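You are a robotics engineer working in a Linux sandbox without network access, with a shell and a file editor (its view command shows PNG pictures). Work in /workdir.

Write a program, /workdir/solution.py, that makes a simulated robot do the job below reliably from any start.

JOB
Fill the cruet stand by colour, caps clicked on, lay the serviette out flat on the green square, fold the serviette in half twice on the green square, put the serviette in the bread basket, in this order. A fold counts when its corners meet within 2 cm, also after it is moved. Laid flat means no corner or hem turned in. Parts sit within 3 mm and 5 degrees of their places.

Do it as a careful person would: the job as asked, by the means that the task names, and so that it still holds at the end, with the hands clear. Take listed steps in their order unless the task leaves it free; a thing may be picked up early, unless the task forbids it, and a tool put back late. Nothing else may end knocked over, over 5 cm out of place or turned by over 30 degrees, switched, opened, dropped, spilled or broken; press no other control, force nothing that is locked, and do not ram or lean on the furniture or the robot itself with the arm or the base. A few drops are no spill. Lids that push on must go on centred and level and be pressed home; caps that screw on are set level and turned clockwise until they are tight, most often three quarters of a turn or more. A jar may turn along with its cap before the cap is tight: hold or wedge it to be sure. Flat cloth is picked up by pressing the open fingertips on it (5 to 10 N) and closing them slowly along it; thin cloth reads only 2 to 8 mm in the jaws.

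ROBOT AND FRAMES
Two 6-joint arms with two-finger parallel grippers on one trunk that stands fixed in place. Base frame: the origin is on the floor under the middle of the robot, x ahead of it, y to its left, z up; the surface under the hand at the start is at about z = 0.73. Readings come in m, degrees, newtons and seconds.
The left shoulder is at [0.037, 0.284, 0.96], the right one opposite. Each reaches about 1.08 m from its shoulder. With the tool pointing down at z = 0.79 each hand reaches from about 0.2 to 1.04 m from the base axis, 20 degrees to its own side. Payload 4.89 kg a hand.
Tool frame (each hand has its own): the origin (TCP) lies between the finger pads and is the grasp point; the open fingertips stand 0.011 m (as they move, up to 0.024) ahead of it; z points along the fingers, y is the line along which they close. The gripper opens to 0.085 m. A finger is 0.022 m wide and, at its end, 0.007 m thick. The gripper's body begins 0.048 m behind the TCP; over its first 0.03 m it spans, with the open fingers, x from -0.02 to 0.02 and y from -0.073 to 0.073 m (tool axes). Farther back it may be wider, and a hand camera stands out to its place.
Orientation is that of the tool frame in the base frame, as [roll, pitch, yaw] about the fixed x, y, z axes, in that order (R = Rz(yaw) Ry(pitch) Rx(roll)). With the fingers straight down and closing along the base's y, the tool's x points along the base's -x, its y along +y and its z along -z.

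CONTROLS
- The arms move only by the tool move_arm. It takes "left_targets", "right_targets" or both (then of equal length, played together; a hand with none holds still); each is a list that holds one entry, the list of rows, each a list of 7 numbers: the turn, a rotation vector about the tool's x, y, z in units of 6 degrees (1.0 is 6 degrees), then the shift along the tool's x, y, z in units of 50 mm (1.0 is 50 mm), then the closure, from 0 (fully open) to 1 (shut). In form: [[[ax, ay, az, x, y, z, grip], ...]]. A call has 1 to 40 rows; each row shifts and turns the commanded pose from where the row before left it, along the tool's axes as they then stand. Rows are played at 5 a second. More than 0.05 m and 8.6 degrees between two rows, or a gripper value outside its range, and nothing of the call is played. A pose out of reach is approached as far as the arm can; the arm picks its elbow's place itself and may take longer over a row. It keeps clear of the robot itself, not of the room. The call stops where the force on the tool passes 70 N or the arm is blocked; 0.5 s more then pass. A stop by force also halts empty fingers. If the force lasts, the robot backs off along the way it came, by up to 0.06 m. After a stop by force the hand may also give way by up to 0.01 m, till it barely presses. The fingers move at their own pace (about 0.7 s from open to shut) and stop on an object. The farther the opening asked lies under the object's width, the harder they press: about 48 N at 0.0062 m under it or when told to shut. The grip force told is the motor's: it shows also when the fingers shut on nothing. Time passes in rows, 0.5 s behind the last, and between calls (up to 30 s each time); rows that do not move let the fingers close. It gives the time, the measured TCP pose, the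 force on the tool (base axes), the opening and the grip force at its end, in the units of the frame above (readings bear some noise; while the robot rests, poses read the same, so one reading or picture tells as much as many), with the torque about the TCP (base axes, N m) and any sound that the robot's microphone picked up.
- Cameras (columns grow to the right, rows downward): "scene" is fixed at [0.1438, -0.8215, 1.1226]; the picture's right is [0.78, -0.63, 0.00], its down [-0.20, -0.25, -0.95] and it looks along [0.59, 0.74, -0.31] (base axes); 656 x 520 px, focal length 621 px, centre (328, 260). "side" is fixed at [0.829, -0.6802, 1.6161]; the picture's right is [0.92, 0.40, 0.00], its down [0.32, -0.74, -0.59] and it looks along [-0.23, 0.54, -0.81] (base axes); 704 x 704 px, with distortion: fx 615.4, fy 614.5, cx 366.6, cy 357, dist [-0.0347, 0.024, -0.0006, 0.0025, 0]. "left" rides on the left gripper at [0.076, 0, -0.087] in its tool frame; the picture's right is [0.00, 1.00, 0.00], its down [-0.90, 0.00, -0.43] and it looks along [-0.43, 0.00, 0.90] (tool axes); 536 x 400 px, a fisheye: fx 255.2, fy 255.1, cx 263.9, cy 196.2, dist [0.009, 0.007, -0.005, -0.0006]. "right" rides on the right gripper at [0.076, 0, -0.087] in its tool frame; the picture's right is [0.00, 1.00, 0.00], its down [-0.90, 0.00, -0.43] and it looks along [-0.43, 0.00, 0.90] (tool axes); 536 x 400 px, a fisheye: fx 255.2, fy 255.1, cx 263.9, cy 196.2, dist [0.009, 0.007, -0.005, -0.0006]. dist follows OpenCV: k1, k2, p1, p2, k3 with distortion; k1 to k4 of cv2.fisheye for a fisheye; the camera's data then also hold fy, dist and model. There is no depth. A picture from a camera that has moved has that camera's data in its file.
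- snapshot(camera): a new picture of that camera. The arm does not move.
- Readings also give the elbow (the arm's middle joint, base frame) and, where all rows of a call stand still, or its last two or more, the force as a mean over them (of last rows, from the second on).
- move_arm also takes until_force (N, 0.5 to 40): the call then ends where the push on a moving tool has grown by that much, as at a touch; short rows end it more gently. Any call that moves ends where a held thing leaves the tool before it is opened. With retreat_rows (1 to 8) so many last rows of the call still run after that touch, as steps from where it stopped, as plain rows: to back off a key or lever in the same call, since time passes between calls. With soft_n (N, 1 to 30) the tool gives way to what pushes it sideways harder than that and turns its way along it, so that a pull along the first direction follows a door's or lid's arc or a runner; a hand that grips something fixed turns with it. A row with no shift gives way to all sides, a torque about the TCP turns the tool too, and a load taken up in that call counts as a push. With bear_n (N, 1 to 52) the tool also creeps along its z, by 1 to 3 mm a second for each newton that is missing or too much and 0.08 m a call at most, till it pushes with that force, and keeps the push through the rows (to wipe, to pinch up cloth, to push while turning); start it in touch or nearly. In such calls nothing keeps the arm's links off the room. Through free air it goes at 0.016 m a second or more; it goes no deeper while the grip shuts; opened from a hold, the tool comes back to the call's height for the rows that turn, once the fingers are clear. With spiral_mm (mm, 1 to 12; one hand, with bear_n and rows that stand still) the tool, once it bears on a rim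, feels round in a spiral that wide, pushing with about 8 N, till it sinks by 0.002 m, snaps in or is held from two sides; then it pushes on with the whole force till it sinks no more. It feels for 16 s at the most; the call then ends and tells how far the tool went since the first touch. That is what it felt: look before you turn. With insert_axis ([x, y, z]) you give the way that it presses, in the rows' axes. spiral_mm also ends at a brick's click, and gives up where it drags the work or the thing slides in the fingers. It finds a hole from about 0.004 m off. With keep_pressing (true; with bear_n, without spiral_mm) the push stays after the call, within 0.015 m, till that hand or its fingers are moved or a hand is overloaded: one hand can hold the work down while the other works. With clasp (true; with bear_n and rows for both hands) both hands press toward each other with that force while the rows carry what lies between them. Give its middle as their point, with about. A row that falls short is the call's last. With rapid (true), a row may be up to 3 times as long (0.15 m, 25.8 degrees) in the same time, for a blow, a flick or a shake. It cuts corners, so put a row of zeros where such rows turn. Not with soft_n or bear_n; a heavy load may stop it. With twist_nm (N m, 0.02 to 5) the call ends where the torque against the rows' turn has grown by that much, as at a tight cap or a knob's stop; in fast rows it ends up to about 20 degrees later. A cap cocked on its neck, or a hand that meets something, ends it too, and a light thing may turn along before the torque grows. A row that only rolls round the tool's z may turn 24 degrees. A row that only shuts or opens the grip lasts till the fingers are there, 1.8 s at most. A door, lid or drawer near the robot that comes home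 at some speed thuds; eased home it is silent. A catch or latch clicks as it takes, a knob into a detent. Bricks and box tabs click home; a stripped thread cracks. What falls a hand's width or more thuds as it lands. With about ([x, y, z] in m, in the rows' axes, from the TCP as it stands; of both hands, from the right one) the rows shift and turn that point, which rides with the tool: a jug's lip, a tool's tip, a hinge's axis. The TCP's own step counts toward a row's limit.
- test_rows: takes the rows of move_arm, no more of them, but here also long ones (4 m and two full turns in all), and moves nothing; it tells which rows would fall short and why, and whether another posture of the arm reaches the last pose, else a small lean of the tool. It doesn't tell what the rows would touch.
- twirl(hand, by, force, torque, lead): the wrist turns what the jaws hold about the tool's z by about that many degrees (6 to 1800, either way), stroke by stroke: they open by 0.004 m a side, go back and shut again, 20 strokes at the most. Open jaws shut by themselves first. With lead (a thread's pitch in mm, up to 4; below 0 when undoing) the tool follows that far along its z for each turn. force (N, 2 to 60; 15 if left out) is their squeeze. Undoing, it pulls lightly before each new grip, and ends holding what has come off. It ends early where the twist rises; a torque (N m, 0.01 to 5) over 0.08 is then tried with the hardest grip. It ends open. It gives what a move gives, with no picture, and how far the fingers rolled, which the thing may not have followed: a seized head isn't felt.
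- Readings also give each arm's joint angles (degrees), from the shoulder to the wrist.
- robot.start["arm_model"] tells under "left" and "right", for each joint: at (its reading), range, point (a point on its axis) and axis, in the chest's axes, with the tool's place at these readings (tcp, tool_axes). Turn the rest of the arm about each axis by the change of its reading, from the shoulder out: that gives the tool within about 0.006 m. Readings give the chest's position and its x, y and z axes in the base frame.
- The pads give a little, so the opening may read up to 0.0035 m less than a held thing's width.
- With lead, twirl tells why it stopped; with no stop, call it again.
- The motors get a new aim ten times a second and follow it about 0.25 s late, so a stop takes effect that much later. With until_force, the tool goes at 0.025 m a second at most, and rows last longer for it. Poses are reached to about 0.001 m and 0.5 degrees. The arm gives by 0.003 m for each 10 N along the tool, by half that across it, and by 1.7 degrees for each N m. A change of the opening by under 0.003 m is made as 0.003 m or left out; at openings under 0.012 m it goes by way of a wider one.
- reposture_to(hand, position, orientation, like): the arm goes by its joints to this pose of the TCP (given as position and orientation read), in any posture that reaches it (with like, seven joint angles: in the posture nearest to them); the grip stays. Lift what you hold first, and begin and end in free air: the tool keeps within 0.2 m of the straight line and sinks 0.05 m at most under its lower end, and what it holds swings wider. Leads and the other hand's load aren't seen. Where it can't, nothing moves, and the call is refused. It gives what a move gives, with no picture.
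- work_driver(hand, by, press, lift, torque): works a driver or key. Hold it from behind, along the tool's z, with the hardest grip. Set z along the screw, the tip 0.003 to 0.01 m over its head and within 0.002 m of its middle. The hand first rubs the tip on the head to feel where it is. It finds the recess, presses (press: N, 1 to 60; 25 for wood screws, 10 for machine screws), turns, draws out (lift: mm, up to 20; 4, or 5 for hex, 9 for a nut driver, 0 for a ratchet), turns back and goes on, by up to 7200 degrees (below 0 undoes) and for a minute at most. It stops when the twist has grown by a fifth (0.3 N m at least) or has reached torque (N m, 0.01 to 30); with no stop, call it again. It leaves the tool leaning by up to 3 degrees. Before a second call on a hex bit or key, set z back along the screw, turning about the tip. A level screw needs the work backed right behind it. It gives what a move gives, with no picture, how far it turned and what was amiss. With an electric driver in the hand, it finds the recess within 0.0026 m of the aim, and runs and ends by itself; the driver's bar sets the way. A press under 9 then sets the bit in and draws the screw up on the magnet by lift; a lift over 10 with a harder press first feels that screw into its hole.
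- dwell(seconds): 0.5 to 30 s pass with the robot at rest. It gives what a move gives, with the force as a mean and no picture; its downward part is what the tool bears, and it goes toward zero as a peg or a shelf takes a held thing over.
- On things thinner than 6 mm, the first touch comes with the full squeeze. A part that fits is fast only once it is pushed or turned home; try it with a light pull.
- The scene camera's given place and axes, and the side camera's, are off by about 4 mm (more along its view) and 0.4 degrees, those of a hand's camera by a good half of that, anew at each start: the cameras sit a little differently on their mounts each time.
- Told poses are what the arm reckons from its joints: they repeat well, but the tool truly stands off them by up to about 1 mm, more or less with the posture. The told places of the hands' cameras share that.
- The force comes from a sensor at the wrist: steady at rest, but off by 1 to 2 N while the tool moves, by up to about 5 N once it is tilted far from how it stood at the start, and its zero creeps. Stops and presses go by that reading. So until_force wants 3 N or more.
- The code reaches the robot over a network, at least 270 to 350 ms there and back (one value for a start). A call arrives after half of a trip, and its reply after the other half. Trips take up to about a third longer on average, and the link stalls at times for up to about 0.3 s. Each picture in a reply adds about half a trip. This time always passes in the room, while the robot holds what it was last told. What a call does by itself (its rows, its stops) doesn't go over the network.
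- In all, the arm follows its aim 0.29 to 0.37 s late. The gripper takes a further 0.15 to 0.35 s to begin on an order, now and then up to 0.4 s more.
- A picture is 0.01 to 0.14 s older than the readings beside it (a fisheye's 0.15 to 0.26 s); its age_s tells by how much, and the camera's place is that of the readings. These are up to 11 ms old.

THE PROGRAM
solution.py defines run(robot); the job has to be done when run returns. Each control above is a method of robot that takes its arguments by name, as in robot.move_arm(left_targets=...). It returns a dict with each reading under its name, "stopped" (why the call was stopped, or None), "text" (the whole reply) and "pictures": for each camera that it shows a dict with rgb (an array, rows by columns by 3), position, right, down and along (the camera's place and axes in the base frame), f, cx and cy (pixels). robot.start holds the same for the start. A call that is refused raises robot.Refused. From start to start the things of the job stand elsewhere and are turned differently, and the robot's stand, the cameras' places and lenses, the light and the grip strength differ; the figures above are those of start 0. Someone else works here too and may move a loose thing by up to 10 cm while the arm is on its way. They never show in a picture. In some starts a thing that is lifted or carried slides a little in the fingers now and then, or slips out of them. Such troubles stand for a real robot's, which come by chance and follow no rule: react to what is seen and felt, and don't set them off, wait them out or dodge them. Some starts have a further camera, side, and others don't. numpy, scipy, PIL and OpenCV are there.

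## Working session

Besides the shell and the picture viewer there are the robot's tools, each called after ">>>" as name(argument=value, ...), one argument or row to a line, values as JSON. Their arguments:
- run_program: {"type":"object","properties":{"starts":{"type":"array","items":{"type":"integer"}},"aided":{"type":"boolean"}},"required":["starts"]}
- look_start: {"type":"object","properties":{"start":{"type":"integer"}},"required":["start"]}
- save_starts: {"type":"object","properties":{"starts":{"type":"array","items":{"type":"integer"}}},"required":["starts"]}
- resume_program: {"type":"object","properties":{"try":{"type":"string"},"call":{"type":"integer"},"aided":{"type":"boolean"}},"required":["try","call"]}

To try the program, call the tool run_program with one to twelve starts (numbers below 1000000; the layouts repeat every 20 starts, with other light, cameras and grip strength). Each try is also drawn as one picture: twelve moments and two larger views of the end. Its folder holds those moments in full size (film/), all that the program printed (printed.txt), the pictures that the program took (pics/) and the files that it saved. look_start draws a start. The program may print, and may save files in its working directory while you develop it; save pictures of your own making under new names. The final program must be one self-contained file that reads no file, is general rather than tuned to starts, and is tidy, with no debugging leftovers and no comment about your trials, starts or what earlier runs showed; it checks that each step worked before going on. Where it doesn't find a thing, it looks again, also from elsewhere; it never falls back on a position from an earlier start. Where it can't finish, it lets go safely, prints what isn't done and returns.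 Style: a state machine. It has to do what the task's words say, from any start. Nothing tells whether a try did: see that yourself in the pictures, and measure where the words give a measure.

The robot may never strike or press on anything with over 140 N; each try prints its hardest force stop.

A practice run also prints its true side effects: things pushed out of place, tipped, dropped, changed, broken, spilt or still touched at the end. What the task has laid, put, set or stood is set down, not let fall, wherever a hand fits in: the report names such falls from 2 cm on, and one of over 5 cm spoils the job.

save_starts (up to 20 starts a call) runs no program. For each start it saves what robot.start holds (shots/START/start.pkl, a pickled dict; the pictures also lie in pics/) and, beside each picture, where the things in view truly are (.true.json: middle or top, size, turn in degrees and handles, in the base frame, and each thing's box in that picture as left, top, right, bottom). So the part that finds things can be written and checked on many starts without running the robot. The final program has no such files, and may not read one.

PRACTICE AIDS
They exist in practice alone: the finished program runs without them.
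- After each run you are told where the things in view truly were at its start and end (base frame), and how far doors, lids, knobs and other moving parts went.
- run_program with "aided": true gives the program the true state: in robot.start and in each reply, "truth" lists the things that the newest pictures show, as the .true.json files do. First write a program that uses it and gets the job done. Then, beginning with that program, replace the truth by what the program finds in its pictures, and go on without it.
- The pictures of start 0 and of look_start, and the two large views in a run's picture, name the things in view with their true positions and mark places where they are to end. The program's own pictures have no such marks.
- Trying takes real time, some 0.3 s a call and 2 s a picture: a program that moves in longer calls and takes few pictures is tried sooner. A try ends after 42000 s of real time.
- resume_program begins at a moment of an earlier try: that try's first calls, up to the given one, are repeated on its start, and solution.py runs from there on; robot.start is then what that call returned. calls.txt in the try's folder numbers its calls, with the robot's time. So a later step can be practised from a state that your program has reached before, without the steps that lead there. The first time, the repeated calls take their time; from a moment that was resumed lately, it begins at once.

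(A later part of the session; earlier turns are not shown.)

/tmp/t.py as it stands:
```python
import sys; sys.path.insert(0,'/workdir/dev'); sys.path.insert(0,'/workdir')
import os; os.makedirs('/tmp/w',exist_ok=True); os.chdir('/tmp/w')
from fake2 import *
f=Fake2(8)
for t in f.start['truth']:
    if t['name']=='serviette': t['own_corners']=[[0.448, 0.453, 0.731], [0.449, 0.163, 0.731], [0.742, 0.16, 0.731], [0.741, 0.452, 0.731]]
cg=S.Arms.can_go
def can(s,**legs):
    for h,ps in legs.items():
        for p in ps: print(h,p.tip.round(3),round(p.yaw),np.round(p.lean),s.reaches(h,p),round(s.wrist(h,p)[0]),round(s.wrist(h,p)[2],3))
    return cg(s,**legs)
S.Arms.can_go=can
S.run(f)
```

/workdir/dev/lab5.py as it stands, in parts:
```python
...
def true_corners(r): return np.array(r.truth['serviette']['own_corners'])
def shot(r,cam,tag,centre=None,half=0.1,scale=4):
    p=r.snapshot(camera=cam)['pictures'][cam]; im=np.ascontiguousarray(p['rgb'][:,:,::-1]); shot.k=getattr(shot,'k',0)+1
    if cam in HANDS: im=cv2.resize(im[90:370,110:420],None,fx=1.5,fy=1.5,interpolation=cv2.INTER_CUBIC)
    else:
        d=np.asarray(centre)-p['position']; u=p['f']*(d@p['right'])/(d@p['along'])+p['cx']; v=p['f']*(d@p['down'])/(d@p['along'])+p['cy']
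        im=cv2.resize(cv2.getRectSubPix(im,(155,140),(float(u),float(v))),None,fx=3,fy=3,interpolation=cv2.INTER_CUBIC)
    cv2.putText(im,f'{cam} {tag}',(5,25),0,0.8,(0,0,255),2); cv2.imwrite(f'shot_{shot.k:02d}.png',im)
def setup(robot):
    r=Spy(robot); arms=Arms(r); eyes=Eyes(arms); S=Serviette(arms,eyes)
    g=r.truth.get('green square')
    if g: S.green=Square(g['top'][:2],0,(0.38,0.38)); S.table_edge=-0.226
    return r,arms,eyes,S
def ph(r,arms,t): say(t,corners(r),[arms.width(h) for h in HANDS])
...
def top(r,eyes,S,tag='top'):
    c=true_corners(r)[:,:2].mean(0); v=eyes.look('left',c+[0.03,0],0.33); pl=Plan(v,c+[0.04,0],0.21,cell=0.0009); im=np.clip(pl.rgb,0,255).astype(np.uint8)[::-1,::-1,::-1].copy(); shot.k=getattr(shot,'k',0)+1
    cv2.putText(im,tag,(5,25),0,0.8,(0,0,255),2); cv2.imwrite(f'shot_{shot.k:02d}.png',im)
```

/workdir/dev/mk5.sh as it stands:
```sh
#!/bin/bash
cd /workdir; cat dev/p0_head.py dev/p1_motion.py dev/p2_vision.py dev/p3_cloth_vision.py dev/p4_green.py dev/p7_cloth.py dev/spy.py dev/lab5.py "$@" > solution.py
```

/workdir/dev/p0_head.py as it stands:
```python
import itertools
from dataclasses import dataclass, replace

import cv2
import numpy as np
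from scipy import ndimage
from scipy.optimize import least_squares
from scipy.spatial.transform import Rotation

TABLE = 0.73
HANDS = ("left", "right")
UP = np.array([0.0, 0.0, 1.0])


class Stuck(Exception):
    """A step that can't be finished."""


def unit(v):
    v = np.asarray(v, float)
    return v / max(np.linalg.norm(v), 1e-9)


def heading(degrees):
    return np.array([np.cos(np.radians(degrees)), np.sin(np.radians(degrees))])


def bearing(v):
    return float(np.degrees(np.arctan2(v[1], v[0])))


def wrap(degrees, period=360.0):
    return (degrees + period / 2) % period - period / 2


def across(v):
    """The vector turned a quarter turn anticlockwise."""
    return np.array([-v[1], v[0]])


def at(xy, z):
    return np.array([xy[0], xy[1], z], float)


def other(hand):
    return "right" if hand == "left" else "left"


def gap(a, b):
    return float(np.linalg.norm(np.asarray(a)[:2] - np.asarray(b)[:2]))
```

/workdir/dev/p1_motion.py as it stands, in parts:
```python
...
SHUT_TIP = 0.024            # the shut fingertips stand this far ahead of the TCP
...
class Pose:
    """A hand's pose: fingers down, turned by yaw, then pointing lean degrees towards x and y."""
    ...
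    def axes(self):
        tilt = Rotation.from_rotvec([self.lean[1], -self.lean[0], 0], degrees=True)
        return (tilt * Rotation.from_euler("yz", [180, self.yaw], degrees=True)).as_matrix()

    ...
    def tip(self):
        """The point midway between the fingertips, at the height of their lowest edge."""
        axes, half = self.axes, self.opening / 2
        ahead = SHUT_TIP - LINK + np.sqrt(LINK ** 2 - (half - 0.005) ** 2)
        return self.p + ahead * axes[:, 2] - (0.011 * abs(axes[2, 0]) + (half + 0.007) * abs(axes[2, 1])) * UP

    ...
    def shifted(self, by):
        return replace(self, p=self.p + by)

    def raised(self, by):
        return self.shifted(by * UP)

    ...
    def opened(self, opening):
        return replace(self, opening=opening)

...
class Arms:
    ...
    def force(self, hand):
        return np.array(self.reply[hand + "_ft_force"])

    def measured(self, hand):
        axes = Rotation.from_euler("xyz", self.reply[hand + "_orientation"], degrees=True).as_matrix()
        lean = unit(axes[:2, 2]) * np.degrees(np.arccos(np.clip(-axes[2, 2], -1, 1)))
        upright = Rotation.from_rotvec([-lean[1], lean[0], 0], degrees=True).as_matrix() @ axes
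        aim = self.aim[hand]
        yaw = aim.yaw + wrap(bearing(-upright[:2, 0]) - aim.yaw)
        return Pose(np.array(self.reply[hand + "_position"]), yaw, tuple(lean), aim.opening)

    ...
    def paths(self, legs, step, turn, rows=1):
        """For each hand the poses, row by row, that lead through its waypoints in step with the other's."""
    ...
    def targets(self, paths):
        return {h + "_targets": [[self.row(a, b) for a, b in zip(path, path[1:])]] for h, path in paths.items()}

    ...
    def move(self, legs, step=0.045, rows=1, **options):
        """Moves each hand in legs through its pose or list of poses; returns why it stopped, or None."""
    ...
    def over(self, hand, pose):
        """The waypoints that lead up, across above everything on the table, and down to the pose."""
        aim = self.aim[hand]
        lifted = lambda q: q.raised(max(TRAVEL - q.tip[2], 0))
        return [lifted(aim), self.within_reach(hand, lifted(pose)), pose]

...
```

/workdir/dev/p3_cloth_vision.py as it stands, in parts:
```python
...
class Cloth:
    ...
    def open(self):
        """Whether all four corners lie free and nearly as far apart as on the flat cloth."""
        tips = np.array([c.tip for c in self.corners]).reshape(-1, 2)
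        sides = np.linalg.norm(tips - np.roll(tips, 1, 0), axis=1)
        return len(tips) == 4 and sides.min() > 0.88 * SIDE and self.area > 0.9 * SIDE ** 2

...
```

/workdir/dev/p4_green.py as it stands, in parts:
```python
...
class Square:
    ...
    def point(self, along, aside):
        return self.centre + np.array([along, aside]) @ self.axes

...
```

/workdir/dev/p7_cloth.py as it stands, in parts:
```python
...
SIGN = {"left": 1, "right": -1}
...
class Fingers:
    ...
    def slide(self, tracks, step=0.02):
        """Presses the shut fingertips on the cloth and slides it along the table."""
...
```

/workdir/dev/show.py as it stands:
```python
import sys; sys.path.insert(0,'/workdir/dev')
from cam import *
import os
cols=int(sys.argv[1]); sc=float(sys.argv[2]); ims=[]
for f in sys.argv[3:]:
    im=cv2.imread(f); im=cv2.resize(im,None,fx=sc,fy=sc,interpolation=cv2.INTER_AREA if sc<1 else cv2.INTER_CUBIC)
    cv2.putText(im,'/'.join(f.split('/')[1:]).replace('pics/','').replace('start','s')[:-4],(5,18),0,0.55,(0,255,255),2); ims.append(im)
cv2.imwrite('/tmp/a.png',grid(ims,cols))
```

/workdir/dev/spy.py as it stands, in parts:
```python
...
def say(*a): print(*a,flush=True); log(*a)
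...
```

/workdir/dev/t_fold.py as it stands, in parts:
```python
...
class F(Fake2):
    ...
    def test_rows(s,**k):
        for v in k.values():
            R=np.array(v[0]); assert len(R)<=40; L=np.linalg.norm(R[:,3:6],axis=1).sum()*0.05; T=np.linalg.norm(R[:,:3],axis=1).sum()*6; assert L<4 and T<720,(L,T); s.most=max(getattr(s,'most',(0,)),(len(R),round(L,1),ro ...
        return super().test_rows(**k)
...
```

View /tmp/a.png

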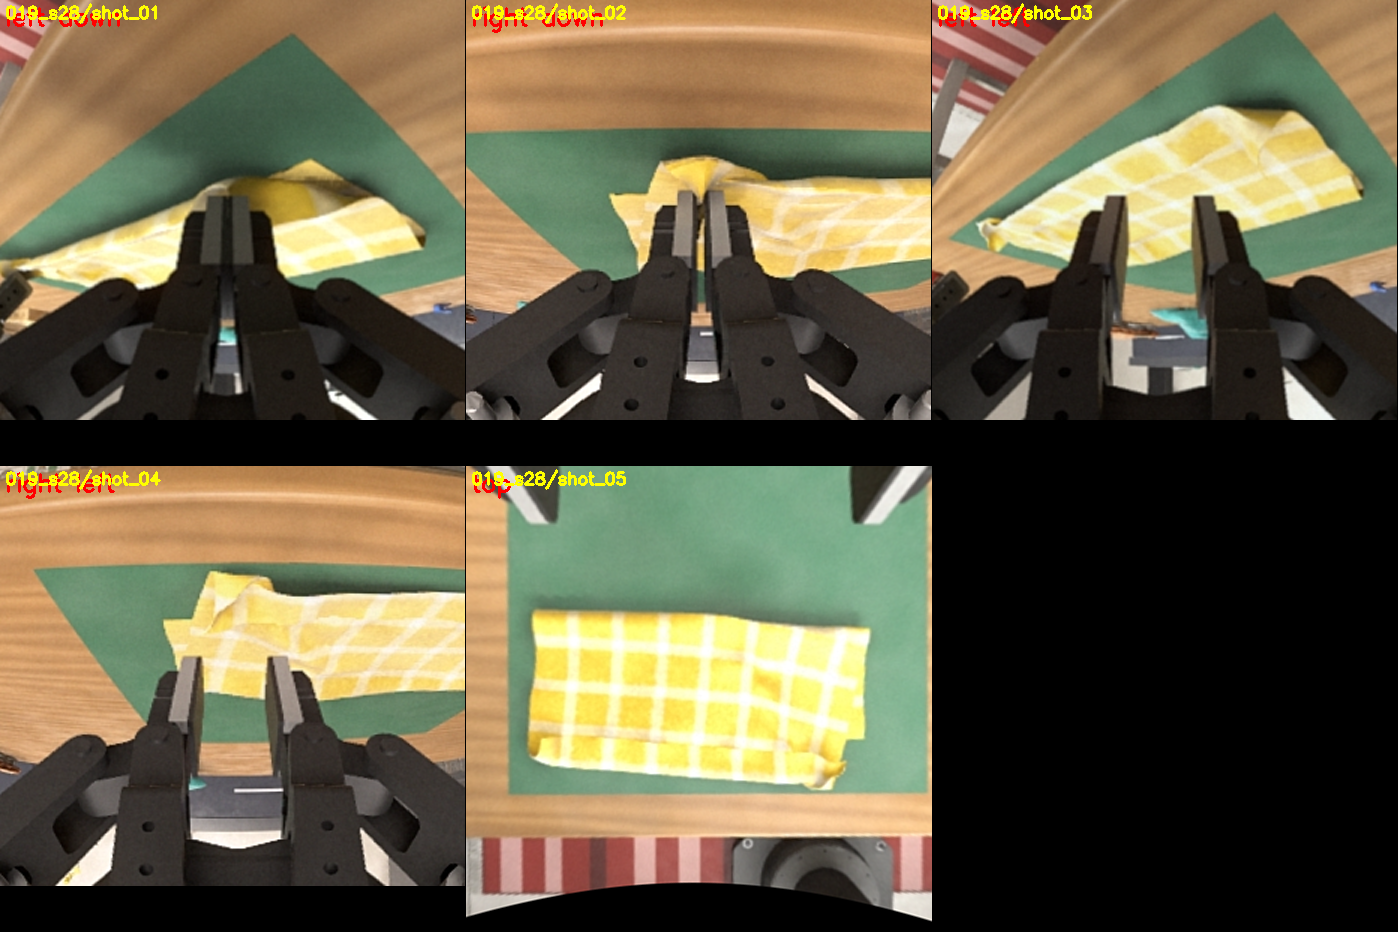

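```bash
cd /workdir; cat >> dev/lab5.py <<'E'
def nib(point,yaw,lean,opening):
    pose=Pose(np.zeros(3),yaw,tuple(lean),opening); return pose.shifted(np.asarray(point)-SHUT_TIP*pose.axes[:,2])
def probe_edge(r,arms,S,y):
    F=S.fingers; x=S.green.point(S.table_edge,0)[0]
    p=F.pose('right',np.array([x-0.035,y]),-0.008,0)
    arms.move({'right':arms.over('right',p)}); st=arms.move({'right':p.shifted([0.04,0,0])},0.004,until_force=4)
    e=arms.measured('right').tip[0]+0.011; say('edge',round(e,4),'expected',round(x,4),arms.force('right')); arms.move({'right':[p,p.raised(0.1)]}); return e
def to_edge(r,arms,S,pairs,xe,hang,y,inset=0.04):
    """pairs: tip of near-left, near-right corners"""
    F=S.fingers; a=unit(pairs['left']-pairs['right']); n=-across(a); half=gap(*pairs.values())/2; tracks={}
    for h in HANDS:
        st=pairs[h]+inset*n-SIGN[h]*0.02*a; en=np.array([xe-hang+inset,y+SIGN[h]*(half-0.02)])
        crowd=np.clip((0.2-2*(half-0.02))*200,0,20)
        tracks[h]=[F.pose(h,xy,0,0,(0,-SIGN[h]*crowd)) for xy in(st,en)]
    F.slide(tracks,0.012)
def face_fold(r,arms,S,src,dst,xe,psi=30,lam=65,lam2=50,depth=0.02,g=0.014,low=0.012,high=0.06,over=0.0,slack=0.0015,opening=0.045,pics=True):
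    F=S.fingers; pre,grips,legs,outs={},{},{},{}
    for h in HANDS:
        s=SIGN[h]; u1=heading(-s*(90-psi)); u2=heading(-s*(90+psi))
        y1=bearing(u1)+90; y2=y1+s*(180-2*psi)
        m=np.array([xe-g,src[h][1]-s*depth]); off=m-src[h]; end=dst[h]+off*[-1,1]+[over,-s*slack]; R=end[0]-m[0]
        grips[h]=nib(at(m,TABLE+0.001),y1,lam*u1,opening); pre[h]=grips[h].shifted(at(-0.05*u1,0))
        def P(t,z):
            k=np.clip((t-0.05)/0.85,0,1); return nib(at(m+t*(end-m),TABLE+z),y1+k*(y2-y1),(lam+k*(lam2-lam))*heading(bearing(u1)+k*wrap(bearing(u2)-bearing(u1))),0)
        legs[h]=[P(0.0,0.012),P(0.05,0.028),P(high/R,high),P(0.5,high),P(1-(high-low)*0.8/R,high),P(1,low)]; outs[h]=u2
    for h in HANDS: say(h,r.test_rows(**arms.targets(arms.paths({h:arms.over(h,pre[h])+[grips[h]]+legs[h]},0.15,40)))['text'][:400].replace('\n',' '))
    if arms.move({h:arms.over(h,pre[h]) for h in HANDS}): say('pre',arms.reply['text'][-300:]); return
    arms.move(grips,0.015); ph(r,arms,'around')
    if pics: [shot(r,h,'around') for h in HANDS]
    arms.move({h:[grips[h].opened(0.015),grips[h].opened(0),grips[h].opened(0)] for h in HANDS},rows=2); ph(r,arms,'shut')
    say(arms.move({h:legs[h][:-1] for h in HANDS},0.022)); ph(r,arms,'apex')
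    say(arms.move({h:legs[h][-1:] for h in HANDS},0.022)); ph(r,arms,'down')
    if pics: [shot(r,h,'down') for h in HANDS]
    arms.move({h:arms.aim[h].opened(0.012).raised(0.003) for h in HANDS}); ph(r,arms,'open')
    arms.move({h:[arms.aim[h].shifted(at(-0.03*outs[h],0.004)),arms.aim[h].shifted(at(-0.04*outs[h],0.04))] for h in HANDS},0.015); ph(r,arms,'left')
def near_far(r):
    C=true_corners(r)[:,:2]; o=np.argsort(C[:,0])
    return [dict(zip(HANDS,sorted(C[k],key=lambda q:-q[1]))) for k in(o[:2],o[2:])]
E
cat > dev/e11.py <<'E'
def run(robot):
    r,arms,eyes,S=setup(robot); ph(r,arms,'start')
    xe=probe_edge(r,arms,S,0.08)
    to_edge(r,arms,S,near_far(r)[0],xe,0.022,S.green.centre[1]-0.01); ph(r,arms,'at edge')
    face_fold(r,arms,S,*near_far(r),xe)
    top(r,eyes,S); ph(r,arms,'end')
E
dev/mk5.sh dev/e11.py; python3 /tmp/t.py | head -30 | cut -c1-100
```

```text
start [[448,453,1],[449,163,1],[742,160,1],[741,452,1]] top 0.783 [0.0853, 0.0853]
edge 0.39 expected 0.374 [0 0 0]
at edge [[448,453,1],[449,163,1],[742,160,1],[741,452,1]] top 0.783 [0.0016, 0.0016]
left 
right 
around [[448,453,1],[449,163,1],[742,160,1],[741,452,1]] top 0.783 [0.04499999999999999, 0.044999999
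shut [[448,453,1],[449,163,1],[742,160,1],[741,452,1]] top 0.783 [0.0016, 0.0016]
None
apex [[448,453,1],[449,163,1],[742,160,1],[741,452,1]] top 0.783 [0.0016, 0.0016]
None
down [[448,453,1],[449,163,1],[742,160,1],[741,452,1]] top 0.783 [0.0016, 0.0016]
open [[448,453,1],[449,163,1],[742,160,1],[741,452,1]] top 0.783 [0.011999999999999997, 0.0119999999
left [[448,453,1],[449,163,1],[742,160,1],[741,452,1]] top 0.783 [0.011999999999999997, 0.0119999999
end [[448,453,1],[449,163,1],[742,160,1],[741,452,1]] top 0.783 [0.085, 0.04]
```

>>> resume_program(
  try="017_start28",
  call=36,
  aided=true,
)

```text
start 28: the program ran to its end; ended at 116 s after 14 calls; force stops 0; side effects: none; picture: runs/020_start28/film.png
truly, at the start (base frame, m): cruet stand middle [0.601, -0.344, 0.742], turned -89.0 degrees; oil cruet middle [0.52, -0.473, 0.78], turned -5.0 degrees; vinegar cruet middle [0.448, -0.131, 0.78], turned -106.0 degrees; salt cruet middle [0.507, -0.303, 0.757], turned -130.0 degrees; pepper cruet middle [0.511, -0.383, 0.757], turned -70.0 degrees; oil cap middle [0.446, -0.274, 0.739], turned -153.0 degrees; vinegar cap middle [0.456, -0.394, 0.739], turned 27.0 degrees; salt cap middle [0.45, -0.468, 0.739], turned 65.0 degrees; pepper cap middle [0.462, -0.213, 0.739], turned 8.0 degrees; serviette middle [0.583, -0.019, 0.747], its own corners [[0.57, 0.045, 0.731], [0.509, -0.019, 0.731], [0.59, -0.156, 0.731], [0.668, 0.002, 0.731]], 30% lying open; green square top [0.6, 0.3, 0.73], turned -90.0 degrees; basket top [0.753, -0.37, 0.734], turned -90.0 degrees; bread basket middle [0.753, -0.37, 0.75], turned -90.0 degrees; teal t-shirt middle [0.982, 0.022, 0.752], its own corners (two of the hem, then the upper outer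 ends) [[1.024, 0.002, 0.731], [0.989, 0.036, 0.752], [1.066, -0.045, 0.733], [1.014, 0.096, 0.731]], the middle of its top edge [0.882, -0.056, 0.734], 24% lying open
truly, at the end (base frame, m): cruet stand middle [0.601, -0.344, 0.742], turned -89.0 degrees; oil cruet middle [0.52, -0.473, 0.78], turned -5.0 degrees; vinegar cruet middle [0.448, -0.131, 0.78], turned -106.0 degrees; salt cruet middle [0.507, -0.303, 0.757], turned -130.0 degrees; pepper cruet middle [0.511, -0.383, 0.757], turned -70.0 degrees; oil cap middle [0.446, -0.274, 0.739], turned -153.0 degrees; vinegar cap middle [0.456, -0.394, 0.739], turned 27.0 degrees; salt cap middle [0.45, -0.468, 0.739], turned 65.0 degrees; pepper cap middle [0.462, -0.213, 0.739], turned 8.0 degrees; serviette middle [0.496, 0.289, 0.73], its own corners [[0.356, 0.435, 0.717], [0.351, 0.147, 0.72], [0.644, 0.144, 0.731], [0.641, 0.434, 0.731]], 97% lying open; green square top [0.6, 0.3, 0.73], turned -90.0 degrees; basket top [0.753, -0.37, 0.734], turned -90.0 degrees; bread basket middle [0.753, -0.37, 0.75], turned -90.0 degrees
start [[448,453,1],[449,163,1],[742,160,1],[741,452,1]] top 0.736 [0.0853, 0.0399]
edge 0.3694 expected 0.374 [-1.3  0.6 -0.3]
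at edge [[356,435,-13],[351,147,-10],[644,144,1],[641,434,1]] top 0.735 [0.0, 0.0]
left left hand would fall short: row 4, 5, 6, 7, 8, 9 (row 4: the arm would meet the robot's body; short by 0.087 m and 0.0 degrees; another posture of the arm reaches the last pose)
right right hand would fall short: row 7, 8, 9, 10, 11, 12 (row 7: the arm would meet the robot's body; short by 0.019 m and 0.0 degrees; another posture of the arm reaches the last pose)
pre 3, 0.0, 136.7, 229.3, 76.6, -90.0]
right_elbow: [0.212, -0.2601, 1.3231]
left joints allow a turn about the tool's z of: [100.0, 0.0]
right joints allow a turn about the tool's z of: [260.0, -80.0]
chest position: [-0.0, 0.0001, 0.9601]
chest axes: [[1.0, 0.0, 0.0], [0.0, 1.0, 0.0], [0.0, 0.0, 1.0]]
end [[356,435,-13],[351,147,-10],[644,144,1],[641,434,1]] top 0.735 [0.0853, 0.0403]
```

```bash
cd /workdir; cat runs/020_start28/log.txt | cut -c1-700; python3 dev/show.py 2 1.3 runs/020_start28/film/1[01]*.png runs/020_start28/shot_0*.png start0/pics/000_side.png
```

```text
start [[448,453,1],[449,163,1],[742,160,1],[741,452,1]] top 0.736 [0.0853, 0.0399]
#1 t17 c86.5 mv   R[0.3406, 0.0804, 0.7462] F[0.3, 0.5, 0.2] w0.0
#2 t26 c88.6 mv {'until_force': 4} stopped in row 7 (right hand): touch R[0.3584, 0.0803, 0.7463] F[-1.3, 0.6, -0.3] w0.0
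edge 0.3694 expected 0.374 [-1.3  0.6 -0.3]
#3 t32 c90.4 mv   R[0.3389, 0.0799, 0.8457] F[-0.1, 0.7, -0.3] w0.0
#4 t46 c93.7 mv   L[0.4875, 0.4336, 0.7842] F[0.4, 0.0, 0.6] w0.0 R[0.4891, 0.1835, 0.7842] F[0.5, 0.7, -0.1] w0.0
#5 t55 c95.1 mv   L[0.4882, 0.4328, 0.7573] F[0.2, 0.2, 0.2] w0.0 R[0.4892, 0.1832, 0.7578] F[0.2, 0.4, 0.0] w0.0
#6 t70 c96.8 mv {'bear_n': 6}  L[0.4882, 0.4327, 0.7545] F[-14.8, -4.8, 62.4] w0.0 R[0.4891, 0.1836, 0.7543] F[-0.6, -0.1, 6.8] w0.0
#7 t109 c99.5 mv {'bear_n': 6}  L[0.3881, 0.4143, 0.7547] F[1.6, 0.1, 5.0] w0.0 R[0.388, 0.1655, 0.7541] F[1.7, 0.0, 6.4] w0.0
#8 t125 c100.9 mv   L[0.3871, 0.4142, 0.7934] F[-0.2, -0.1, -0.1] w0.0 R[0.3869, 0.1647, 0.7912] F[0.3, 0.2, -0.2] w0.0
at edge [[356,435,-13],[351,147,-10],[644,144,1],[641,434,1]] top 0.735 [0.0, 0.0]
#9 t127 c100.9 test_rows   left hand would fall short: row 4, 5, 6, 7, 8, 9 (row 4: the arm would meet the robot's body; short by 0.087 m and 0.0 degrees; another posture of the arm reaches the last pose)
left left hand would fall short: row 4, 5, 6, 7, 8, 9 (row 4: the arm would meet the robot's body; short by 0.087 m and 0.0 degrees; another posture of the arm reaches the last pose)
#10 t129 c100.9 test_rows   right hand would fall short: row 7, 8, 9, 10, 11, 12 (row 7: the arm would meet the robot's body; short by 0.019 m and 0.0 degrees; another posture of the arm reaches the last pose)
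right right hand would fall short: row 7, 8, 9, 10, 11, 12 (row 7: the arm would meet the robot's body; short by 0.019 m and 0.0 degrees; another posture of the arm reaches the last pose)
#11 t151 c107.9 mv   L[0.3275, 0.4708, 0.9151] F[1.7, 1.3, 0.6] w0.0441 R[0.3221, 0.1072, 0.9149] F[1.5, -0.3, -1.2] w0.0433 left hand out of reach, approached as far as the arm can: row 23 (row 23: the arm would meet the robot's body; short by 0.004 m and 3.0 degrees)
pre 3, 0.0, 136.7, 229.3, 76.6, -90.0]
right_elbow: [0.212, -0.2601, 1.3231]
left joints allow a turn about the tool's z of: [100.0, 0.0]
right joints allow a turn about the tool's z of: [260.0, -80.0]
chest position: [-0.0, 0.0001, 0.9601]
chest axes: [[1.0, 0.0, 0.0], [0.0, 1.0, 0.0], [0.0, 0.0, 1.0]]
#12 t166 c112.2 mv   R[0.4816, -0.3782, 1.0603] F[0.0, 0.7, 0.0] w0.0403
#13 t175 c115.6 mv   L[0.5921, 0.2889, 0.9648] F[-0.5, 0.2, -0.2] w0.0853
#14 t178 c115.6 snapshot {'camera': 'left'} 
end [[356,435,-13],[351,147,-10],[644,144,1],[641,434,1]] top 0.735 [0.0853, 0.0403]
```

View /tmp/a.png

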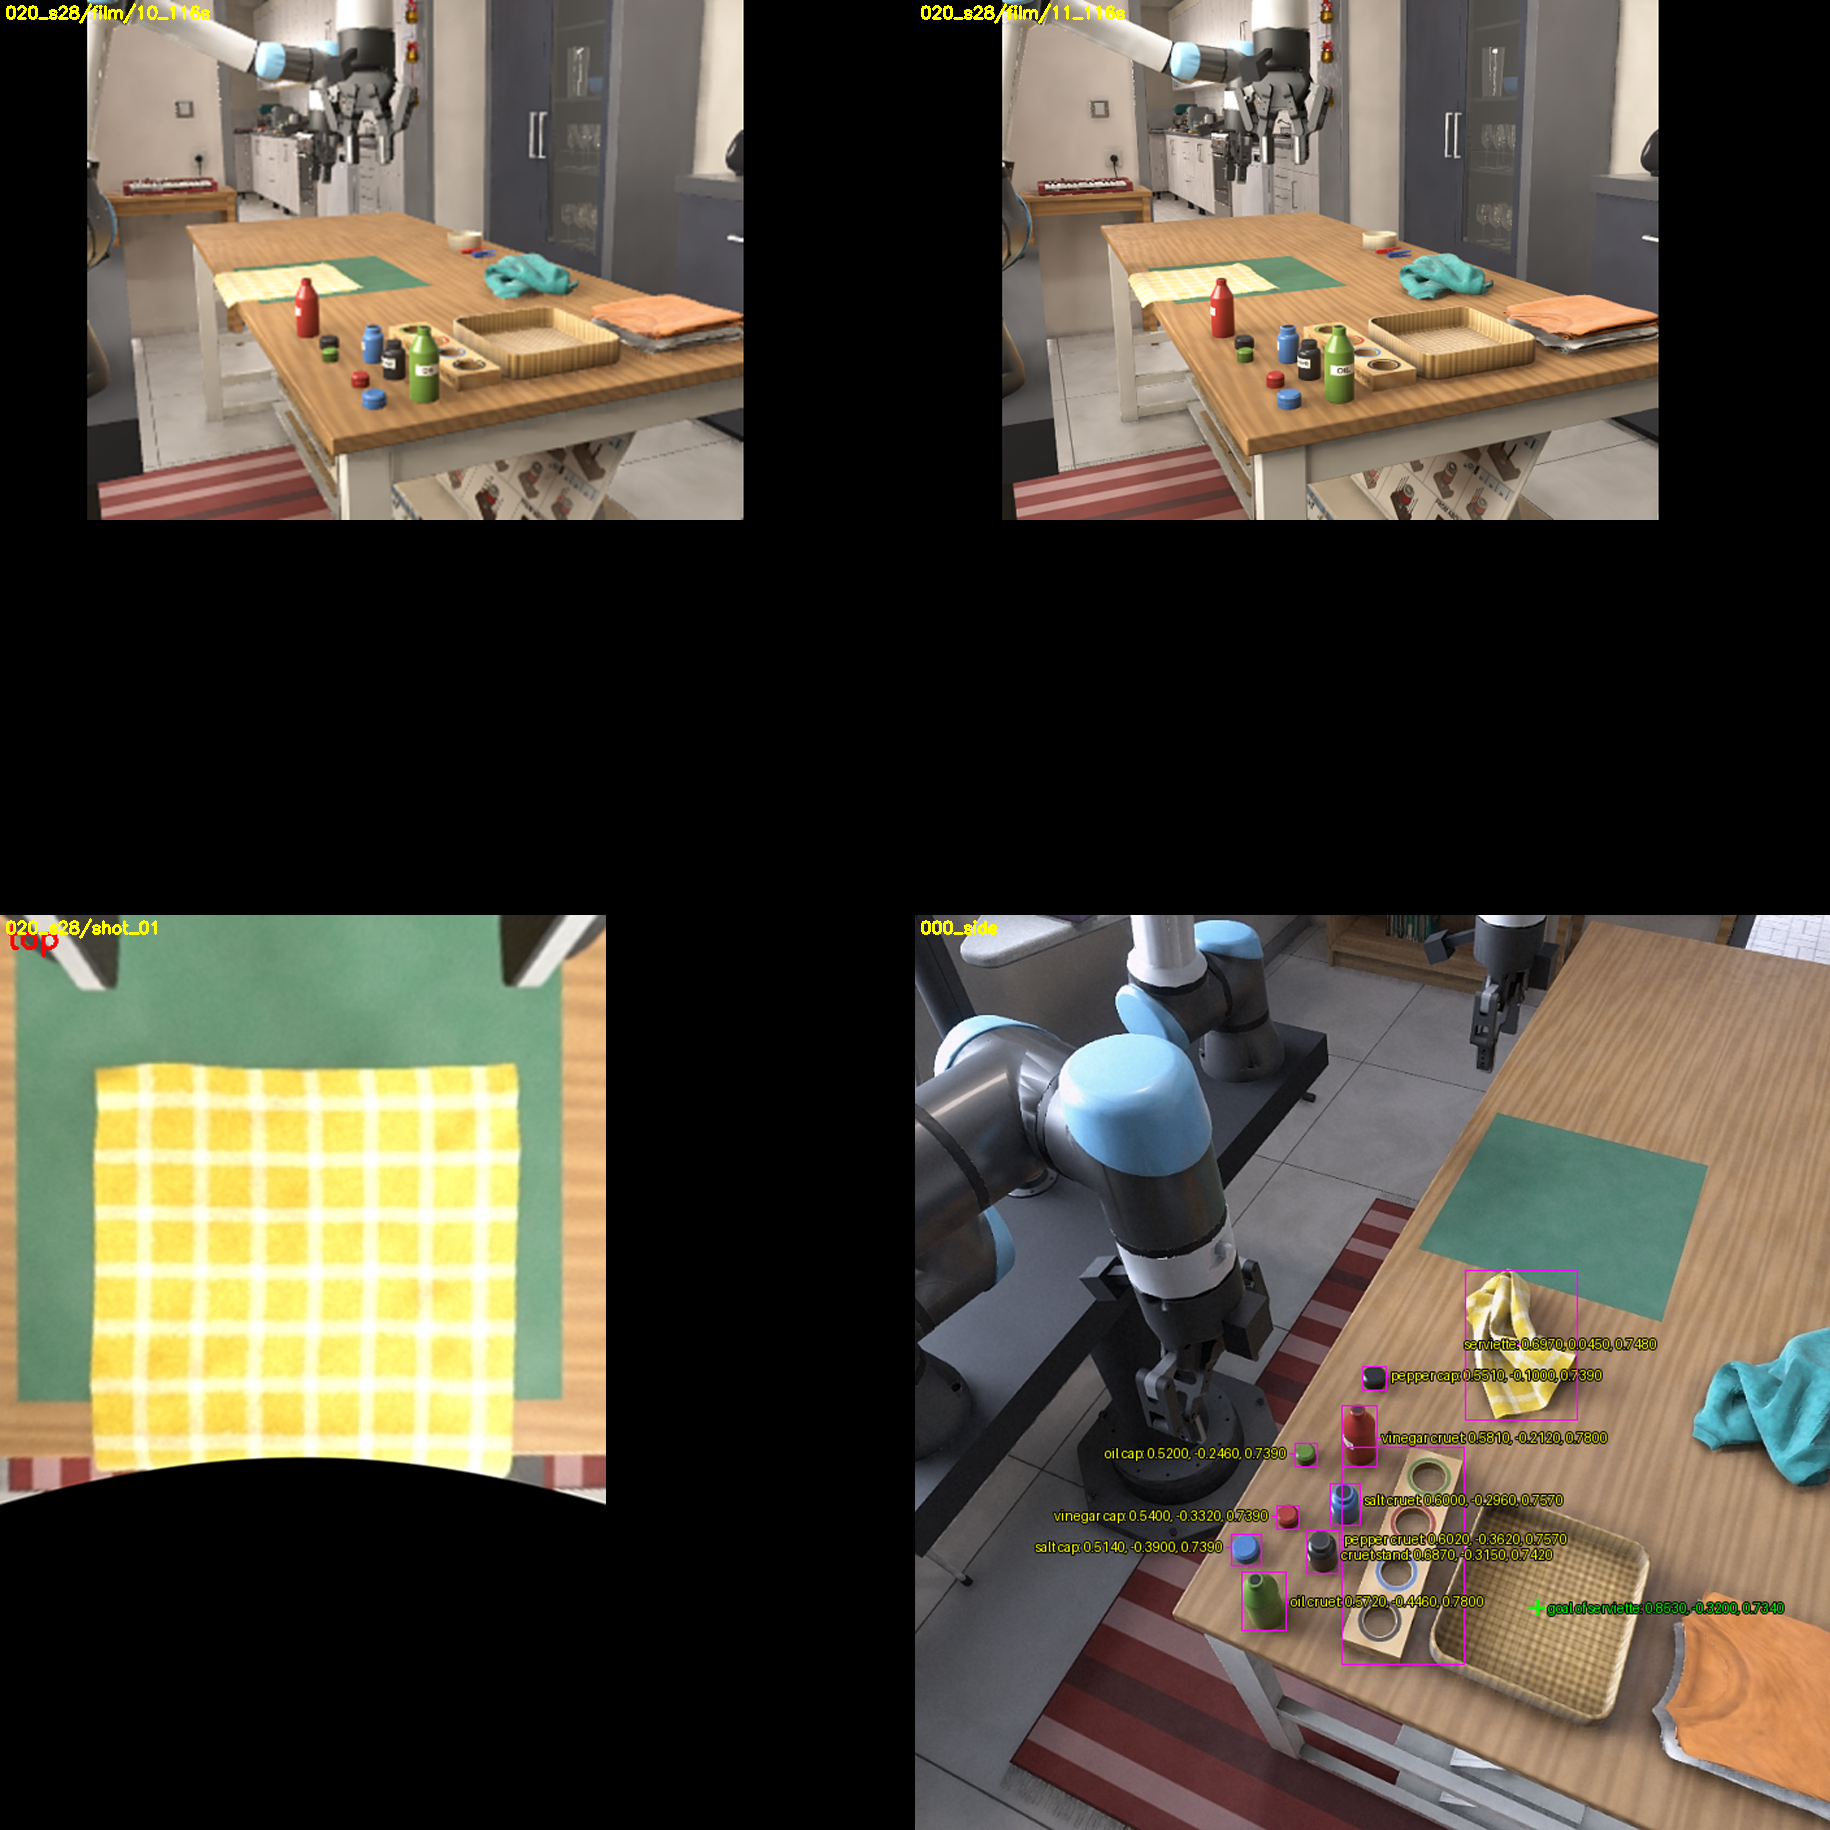

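```bash
cd /workdir; python3 - <<'E'
s=open('dev/lab5.py').read()
i=s.index('def face_fold'); j=s.index('def near_far')
s=s[:i]+'''def face_plan(h,src,dst,xe,psi,lam,lam2=50,depth=0.02,g=0.0145,low=0.012,high=0.06,over=0.0,slack=0.0015,opening=0.055,sink=0.005,hang=None):
    s=SIGN[h]; u1=heading(-s*(90-psi)); u2=heading(-s*(90+psi))
    y1=bearing(u1)+90; y2=y1+s*(180-2*psi)
    m=np.array([xe-g,src[1]-s*depth]); off=m-(src if hang is None else np.array([xe-hang,src[1]])); end=dst+off*[-1,1]+[over,-s*slack]; R=end[0]-m[0]
    grip=nib(at(m,TABLE-sink),y1,lam*u1,opening); pre=grip.shifted(at(-0.035*u1,0))
    def P(t,z):
        k=np.clip((t-0.05)/0.85,0,1); return nib(at(m+t*(end-m),TABLE+z),y1+k*(y2-y1),(lam+k*(lam2-lam))*heading(bearing(u1)+k*wrap(bearing(u2)-bearing(u1))),0)
    return pre,grip,[P(0.0,0.012),P(0.05,0.028),P(high/R,high),P(0.5,high),P(1-(high-low)*0.8/R,high),P(1,low)],u2
def face_fold(r,arms,S,src,dst,xe,pics=True,angles=((20,65),(12,65),(12,58),(6,58),(12,50),(6,50)),**k):
    F=S.fingers; pre,grips,legs,outs={},{},{},{}
    for h in HANDS:
        for psi,lam in angles:
            pre[h],grips[h],legs[h],outs[h]=face_plan(h,src[h],dst[h],xe,psi,lam,**k)
            t=r.test_rows(**arms.targets(arms.paths({h:arms.over(h,pre[h])+[grips[h]]+legs[h]},0.15,40)))['text']
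            say(h,psi,lam,t[:150].replace('\\n',' '))
            if 'fall short' not in t: break
    if arms.move({h:arms.over(h,pre[h]) for h in HANDS}): say('pre',arms.reply['text'][:300]); return
    arms.move(grips,0.015); ph(r,arms,'around')
    if pics: [shot(r,h,'around') for h in HANDS]
    arms.move({h:[grips[h].opened(0.015),grips[h].opened(0),grips[h].opened(0)] for h in HANDS},rows=2); ph(r,arms,'shut')
    say(arms.move({h:legs[h][:-1] for h in HANDS},0.022)); ph(r,arms,'apex')
    say(arms.move({h:legs[h][-1:] for h in HANDS},0.022)); ph(r,arms,'down')
    if pics: [shot(r,h,'down') for h in HANDS]
    arms.move({h:arms.aim[h].opened(0.012).raised(0.003) for h in HANDS}); ph(r,arms,'open')
    arms.move({h:[arms.aim[h].shifted(at(-0.03*outs[h],0.004)),arms.aim[h].shifted(at(-0.04*outs[h],0.04))] for h in HANDS},0.015); ph(r,arms,'left')
'''+s[j:]
open('dev/lab5.py','w').write(s)
E
cat > dev/e11.py <<'E'
def run(robot):
    r,arms,eyes,S=setup(robot); ph(r,arms,'start'); xe=0.37
    to_edge(r,arms,S,near_far(r)[0],xe,0.02,S.green.centre[1]-0.0); ph(r,arms,'at edge')
    src,dst=near_far(r)
    face_fold(r,arms,S,src,dst,xe,hang=xe-(dst['left'][0]+dst['right'][0])/2+0.293)
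    top(r,eyes,S); ph(r,arms,'end')
E
dev/mk5.sh dev/e11.py; python3 /tmp/t.py | head -30 | cut -c1-100
```

```text
start [[448,453,1],[449,163,1],[742,160,1],[741,452,1]] top 0.783 [0.0853, 0.0853]
at edge [[448,453,1],[449,163,1],[742,160,1],[741,452,1]] top 0.783 [0.0016, 0.0016]
left 20 65 
right 20 65 
around [[448,453,1],[449,163,1],[742,160,1],[741,452,1]] top 0.783 [0.055, 0.055]
shut [[448,453,1],[449,163,1],[742,160,1],[741,452,1]] top 0.783 [0.0016, 0.0016]
None
apex [[448,453,1],[449,163,1],[742,160,1],[741,452,1]] top 0.783 [0.0016, 0.0016]
None
down [[448,453,1],[449,163,1],[742,160,1],[741,452,1]] top 0.783 [0.0016, 0.0016]
open [[448,453,1],[449,163,1],[742,160,1],[741,452,1]] top 0.783 [0.011999999999999997, 0.0119999999
left [[448,453,1],[449,163,1],[742,160,1],[741,452,1]] top 0.783 [0.011999999999999997, 0.0119999999
end [[448,453,1],[449,163,1],[742,160,1],[741,452,1]] top 0.783 [0.085, 0.04]
```

>>> resume_program(
  try="017_start28",
  call=36,
  aided=true,
)

```text
start 28: the program ran to its end; ended at 128 s after 23 calls; force stops 0; side effects: none; picture: runs/021_start28/film.png
truly, at the start (base frame, m): cruet stand middle [0.601, -0.344, 0.742], turned -89.0 degrees; oil cruet middle [0.52, -0.473, 0.78], turned -5.0 degrees; vinegar cruet middle [0.448, -0.131, 0.78], turned -106.0 degrees; salt cruet middle [0.507, -0.303, 0.757], turned -130.0 degrees; pepper cruet middle [0.511, -0.383, 0.757], turned -70.0 degrees; oil cap middle [0.446, -0.274, 0.739], turned -153.0 degrees; vinegar cap middle [0.456, -0.394, 0.739], turned 27.0 degrees; salt cap middle [0.45, -0.468, 0.739], turned 65.0 degrees; pepper cap middle [0.462, -0.213, 0.739], turned 8.0 degrees; serviette middle [0.583, -0.019, 0.747], its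 own corners [[0.57, 0.045, 0.731], [0.509, -0.019, 0.731], [0.59, -0.156, 0.731], [0.668, 0.002, 0.731]], 30% lying open; green square top [0.6, 0.3, 0.73], turned -90.0 degrees; basket top [0.753, -0.37, 0.734], turned -90.0 degrees; bread basket middle [0.753, -0.37, 0.75], turned -90.0 degrees; teal t-shirt middle [0.982, 0.022, 0.752], its own corners (two of the hem, then the upper outer ends) [[1.024, 0.002, 0.731], [0.989, 0.036, 0.752], [1.066, -0.045, 0.733], [1.014, 0.096, 0.731]], the middle of its top edge [0.882, -0.056, 0.734], 24% lying open
truly, at the end (base frame, m): cruet stand middle [0.601, -0.344, 0.742], turned -89.0 degrees; oil cruet middle [0.52, -0.473, 0.78], turned -5.0 degrees; vinegar cruet middle [0.448, -0.131, 0.78], turned -106.0 degrees; salt cruet middle [0.507, -0.303, 0.757], turned -130.0 degrees; pepper cruet middle [0.511, -0.383, 0.757], turned -70.0 degrees; oil cap middle [0.446, -0.274, 0.739], turned -153.0 degrees; vinegar cap middle [0.456, -0.394, 0.739], turned 27.0 degrees; salt cap middle [0.45, -0.468, 0.739], turned 65.0 degrees; pepper cap middle [0.462, -0.213, 0.739], turned 8.0 degrees; serviette middle [0.495, 0.296, 0.73], its own corners [[0.36, 0.444, 0.726], [0.352, 0.159, 0.712], [0.638, 0.146, 0.731], [0.643, 0.438, 0.731]], 97% lying open; green square top [0.6, 0.3, 0.73], turned -90.0 degrees; basket top [0.753, -0.37, 0.734], turned -90.0 degrees; bread basket middle [0.753, -0.37, 0.75], turned -90.0 degrees
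start [[448,453,1],[449,163,1],[742,160,1],[741,452,1]] top 0.736 [0.0853, 0.0399]
at edge [[357,444,-11],[353,156,-7],[647,153,1],[644,444,1]] top 0.735 [0.0, 0.0]
left 20 65 every row is in reach
right 20 65 every row is in reach
around [[357,444,-11],[353,156,-7],[647,153,1],[644,444,1]] top 0.735 [0.0556, 0.0552]
shut [[359,440,-7],[353,156,-7],[647,153,1],[644,444,1]] top 0.736 [0.0155, 0.0151]
stopped in row 4 (right hand): the arm was blocked (forearm on something outside); the commanded pose is now the measured one
apex [[358,438,14],[345,160,17],[638,146,1],[643,438,1]] top 0.747 [0.0017, 0.0017]
stopped in row 4 (right hand): the arm was blocked; the commanded pose is now the measured one
down [[378,439,14],[344,163,8],[638,146,1],[643,438,1]] top 0.744 [0.0017, 0.0231]
open [[377,441,16],[347,165,16],[638,146,1],[643,438,1]] top 0.746 [0.0111, 0.0124]
left [[360,444,-4],[352,159,-18],[638,146,1],[643,438,1]] top 0.737 [0.0115, 0.0124]
end [[360,444,-4],[352,159,-18],[638,146,1],[643,438,1]] top 0.737 [0.0853, 0.0399]
```

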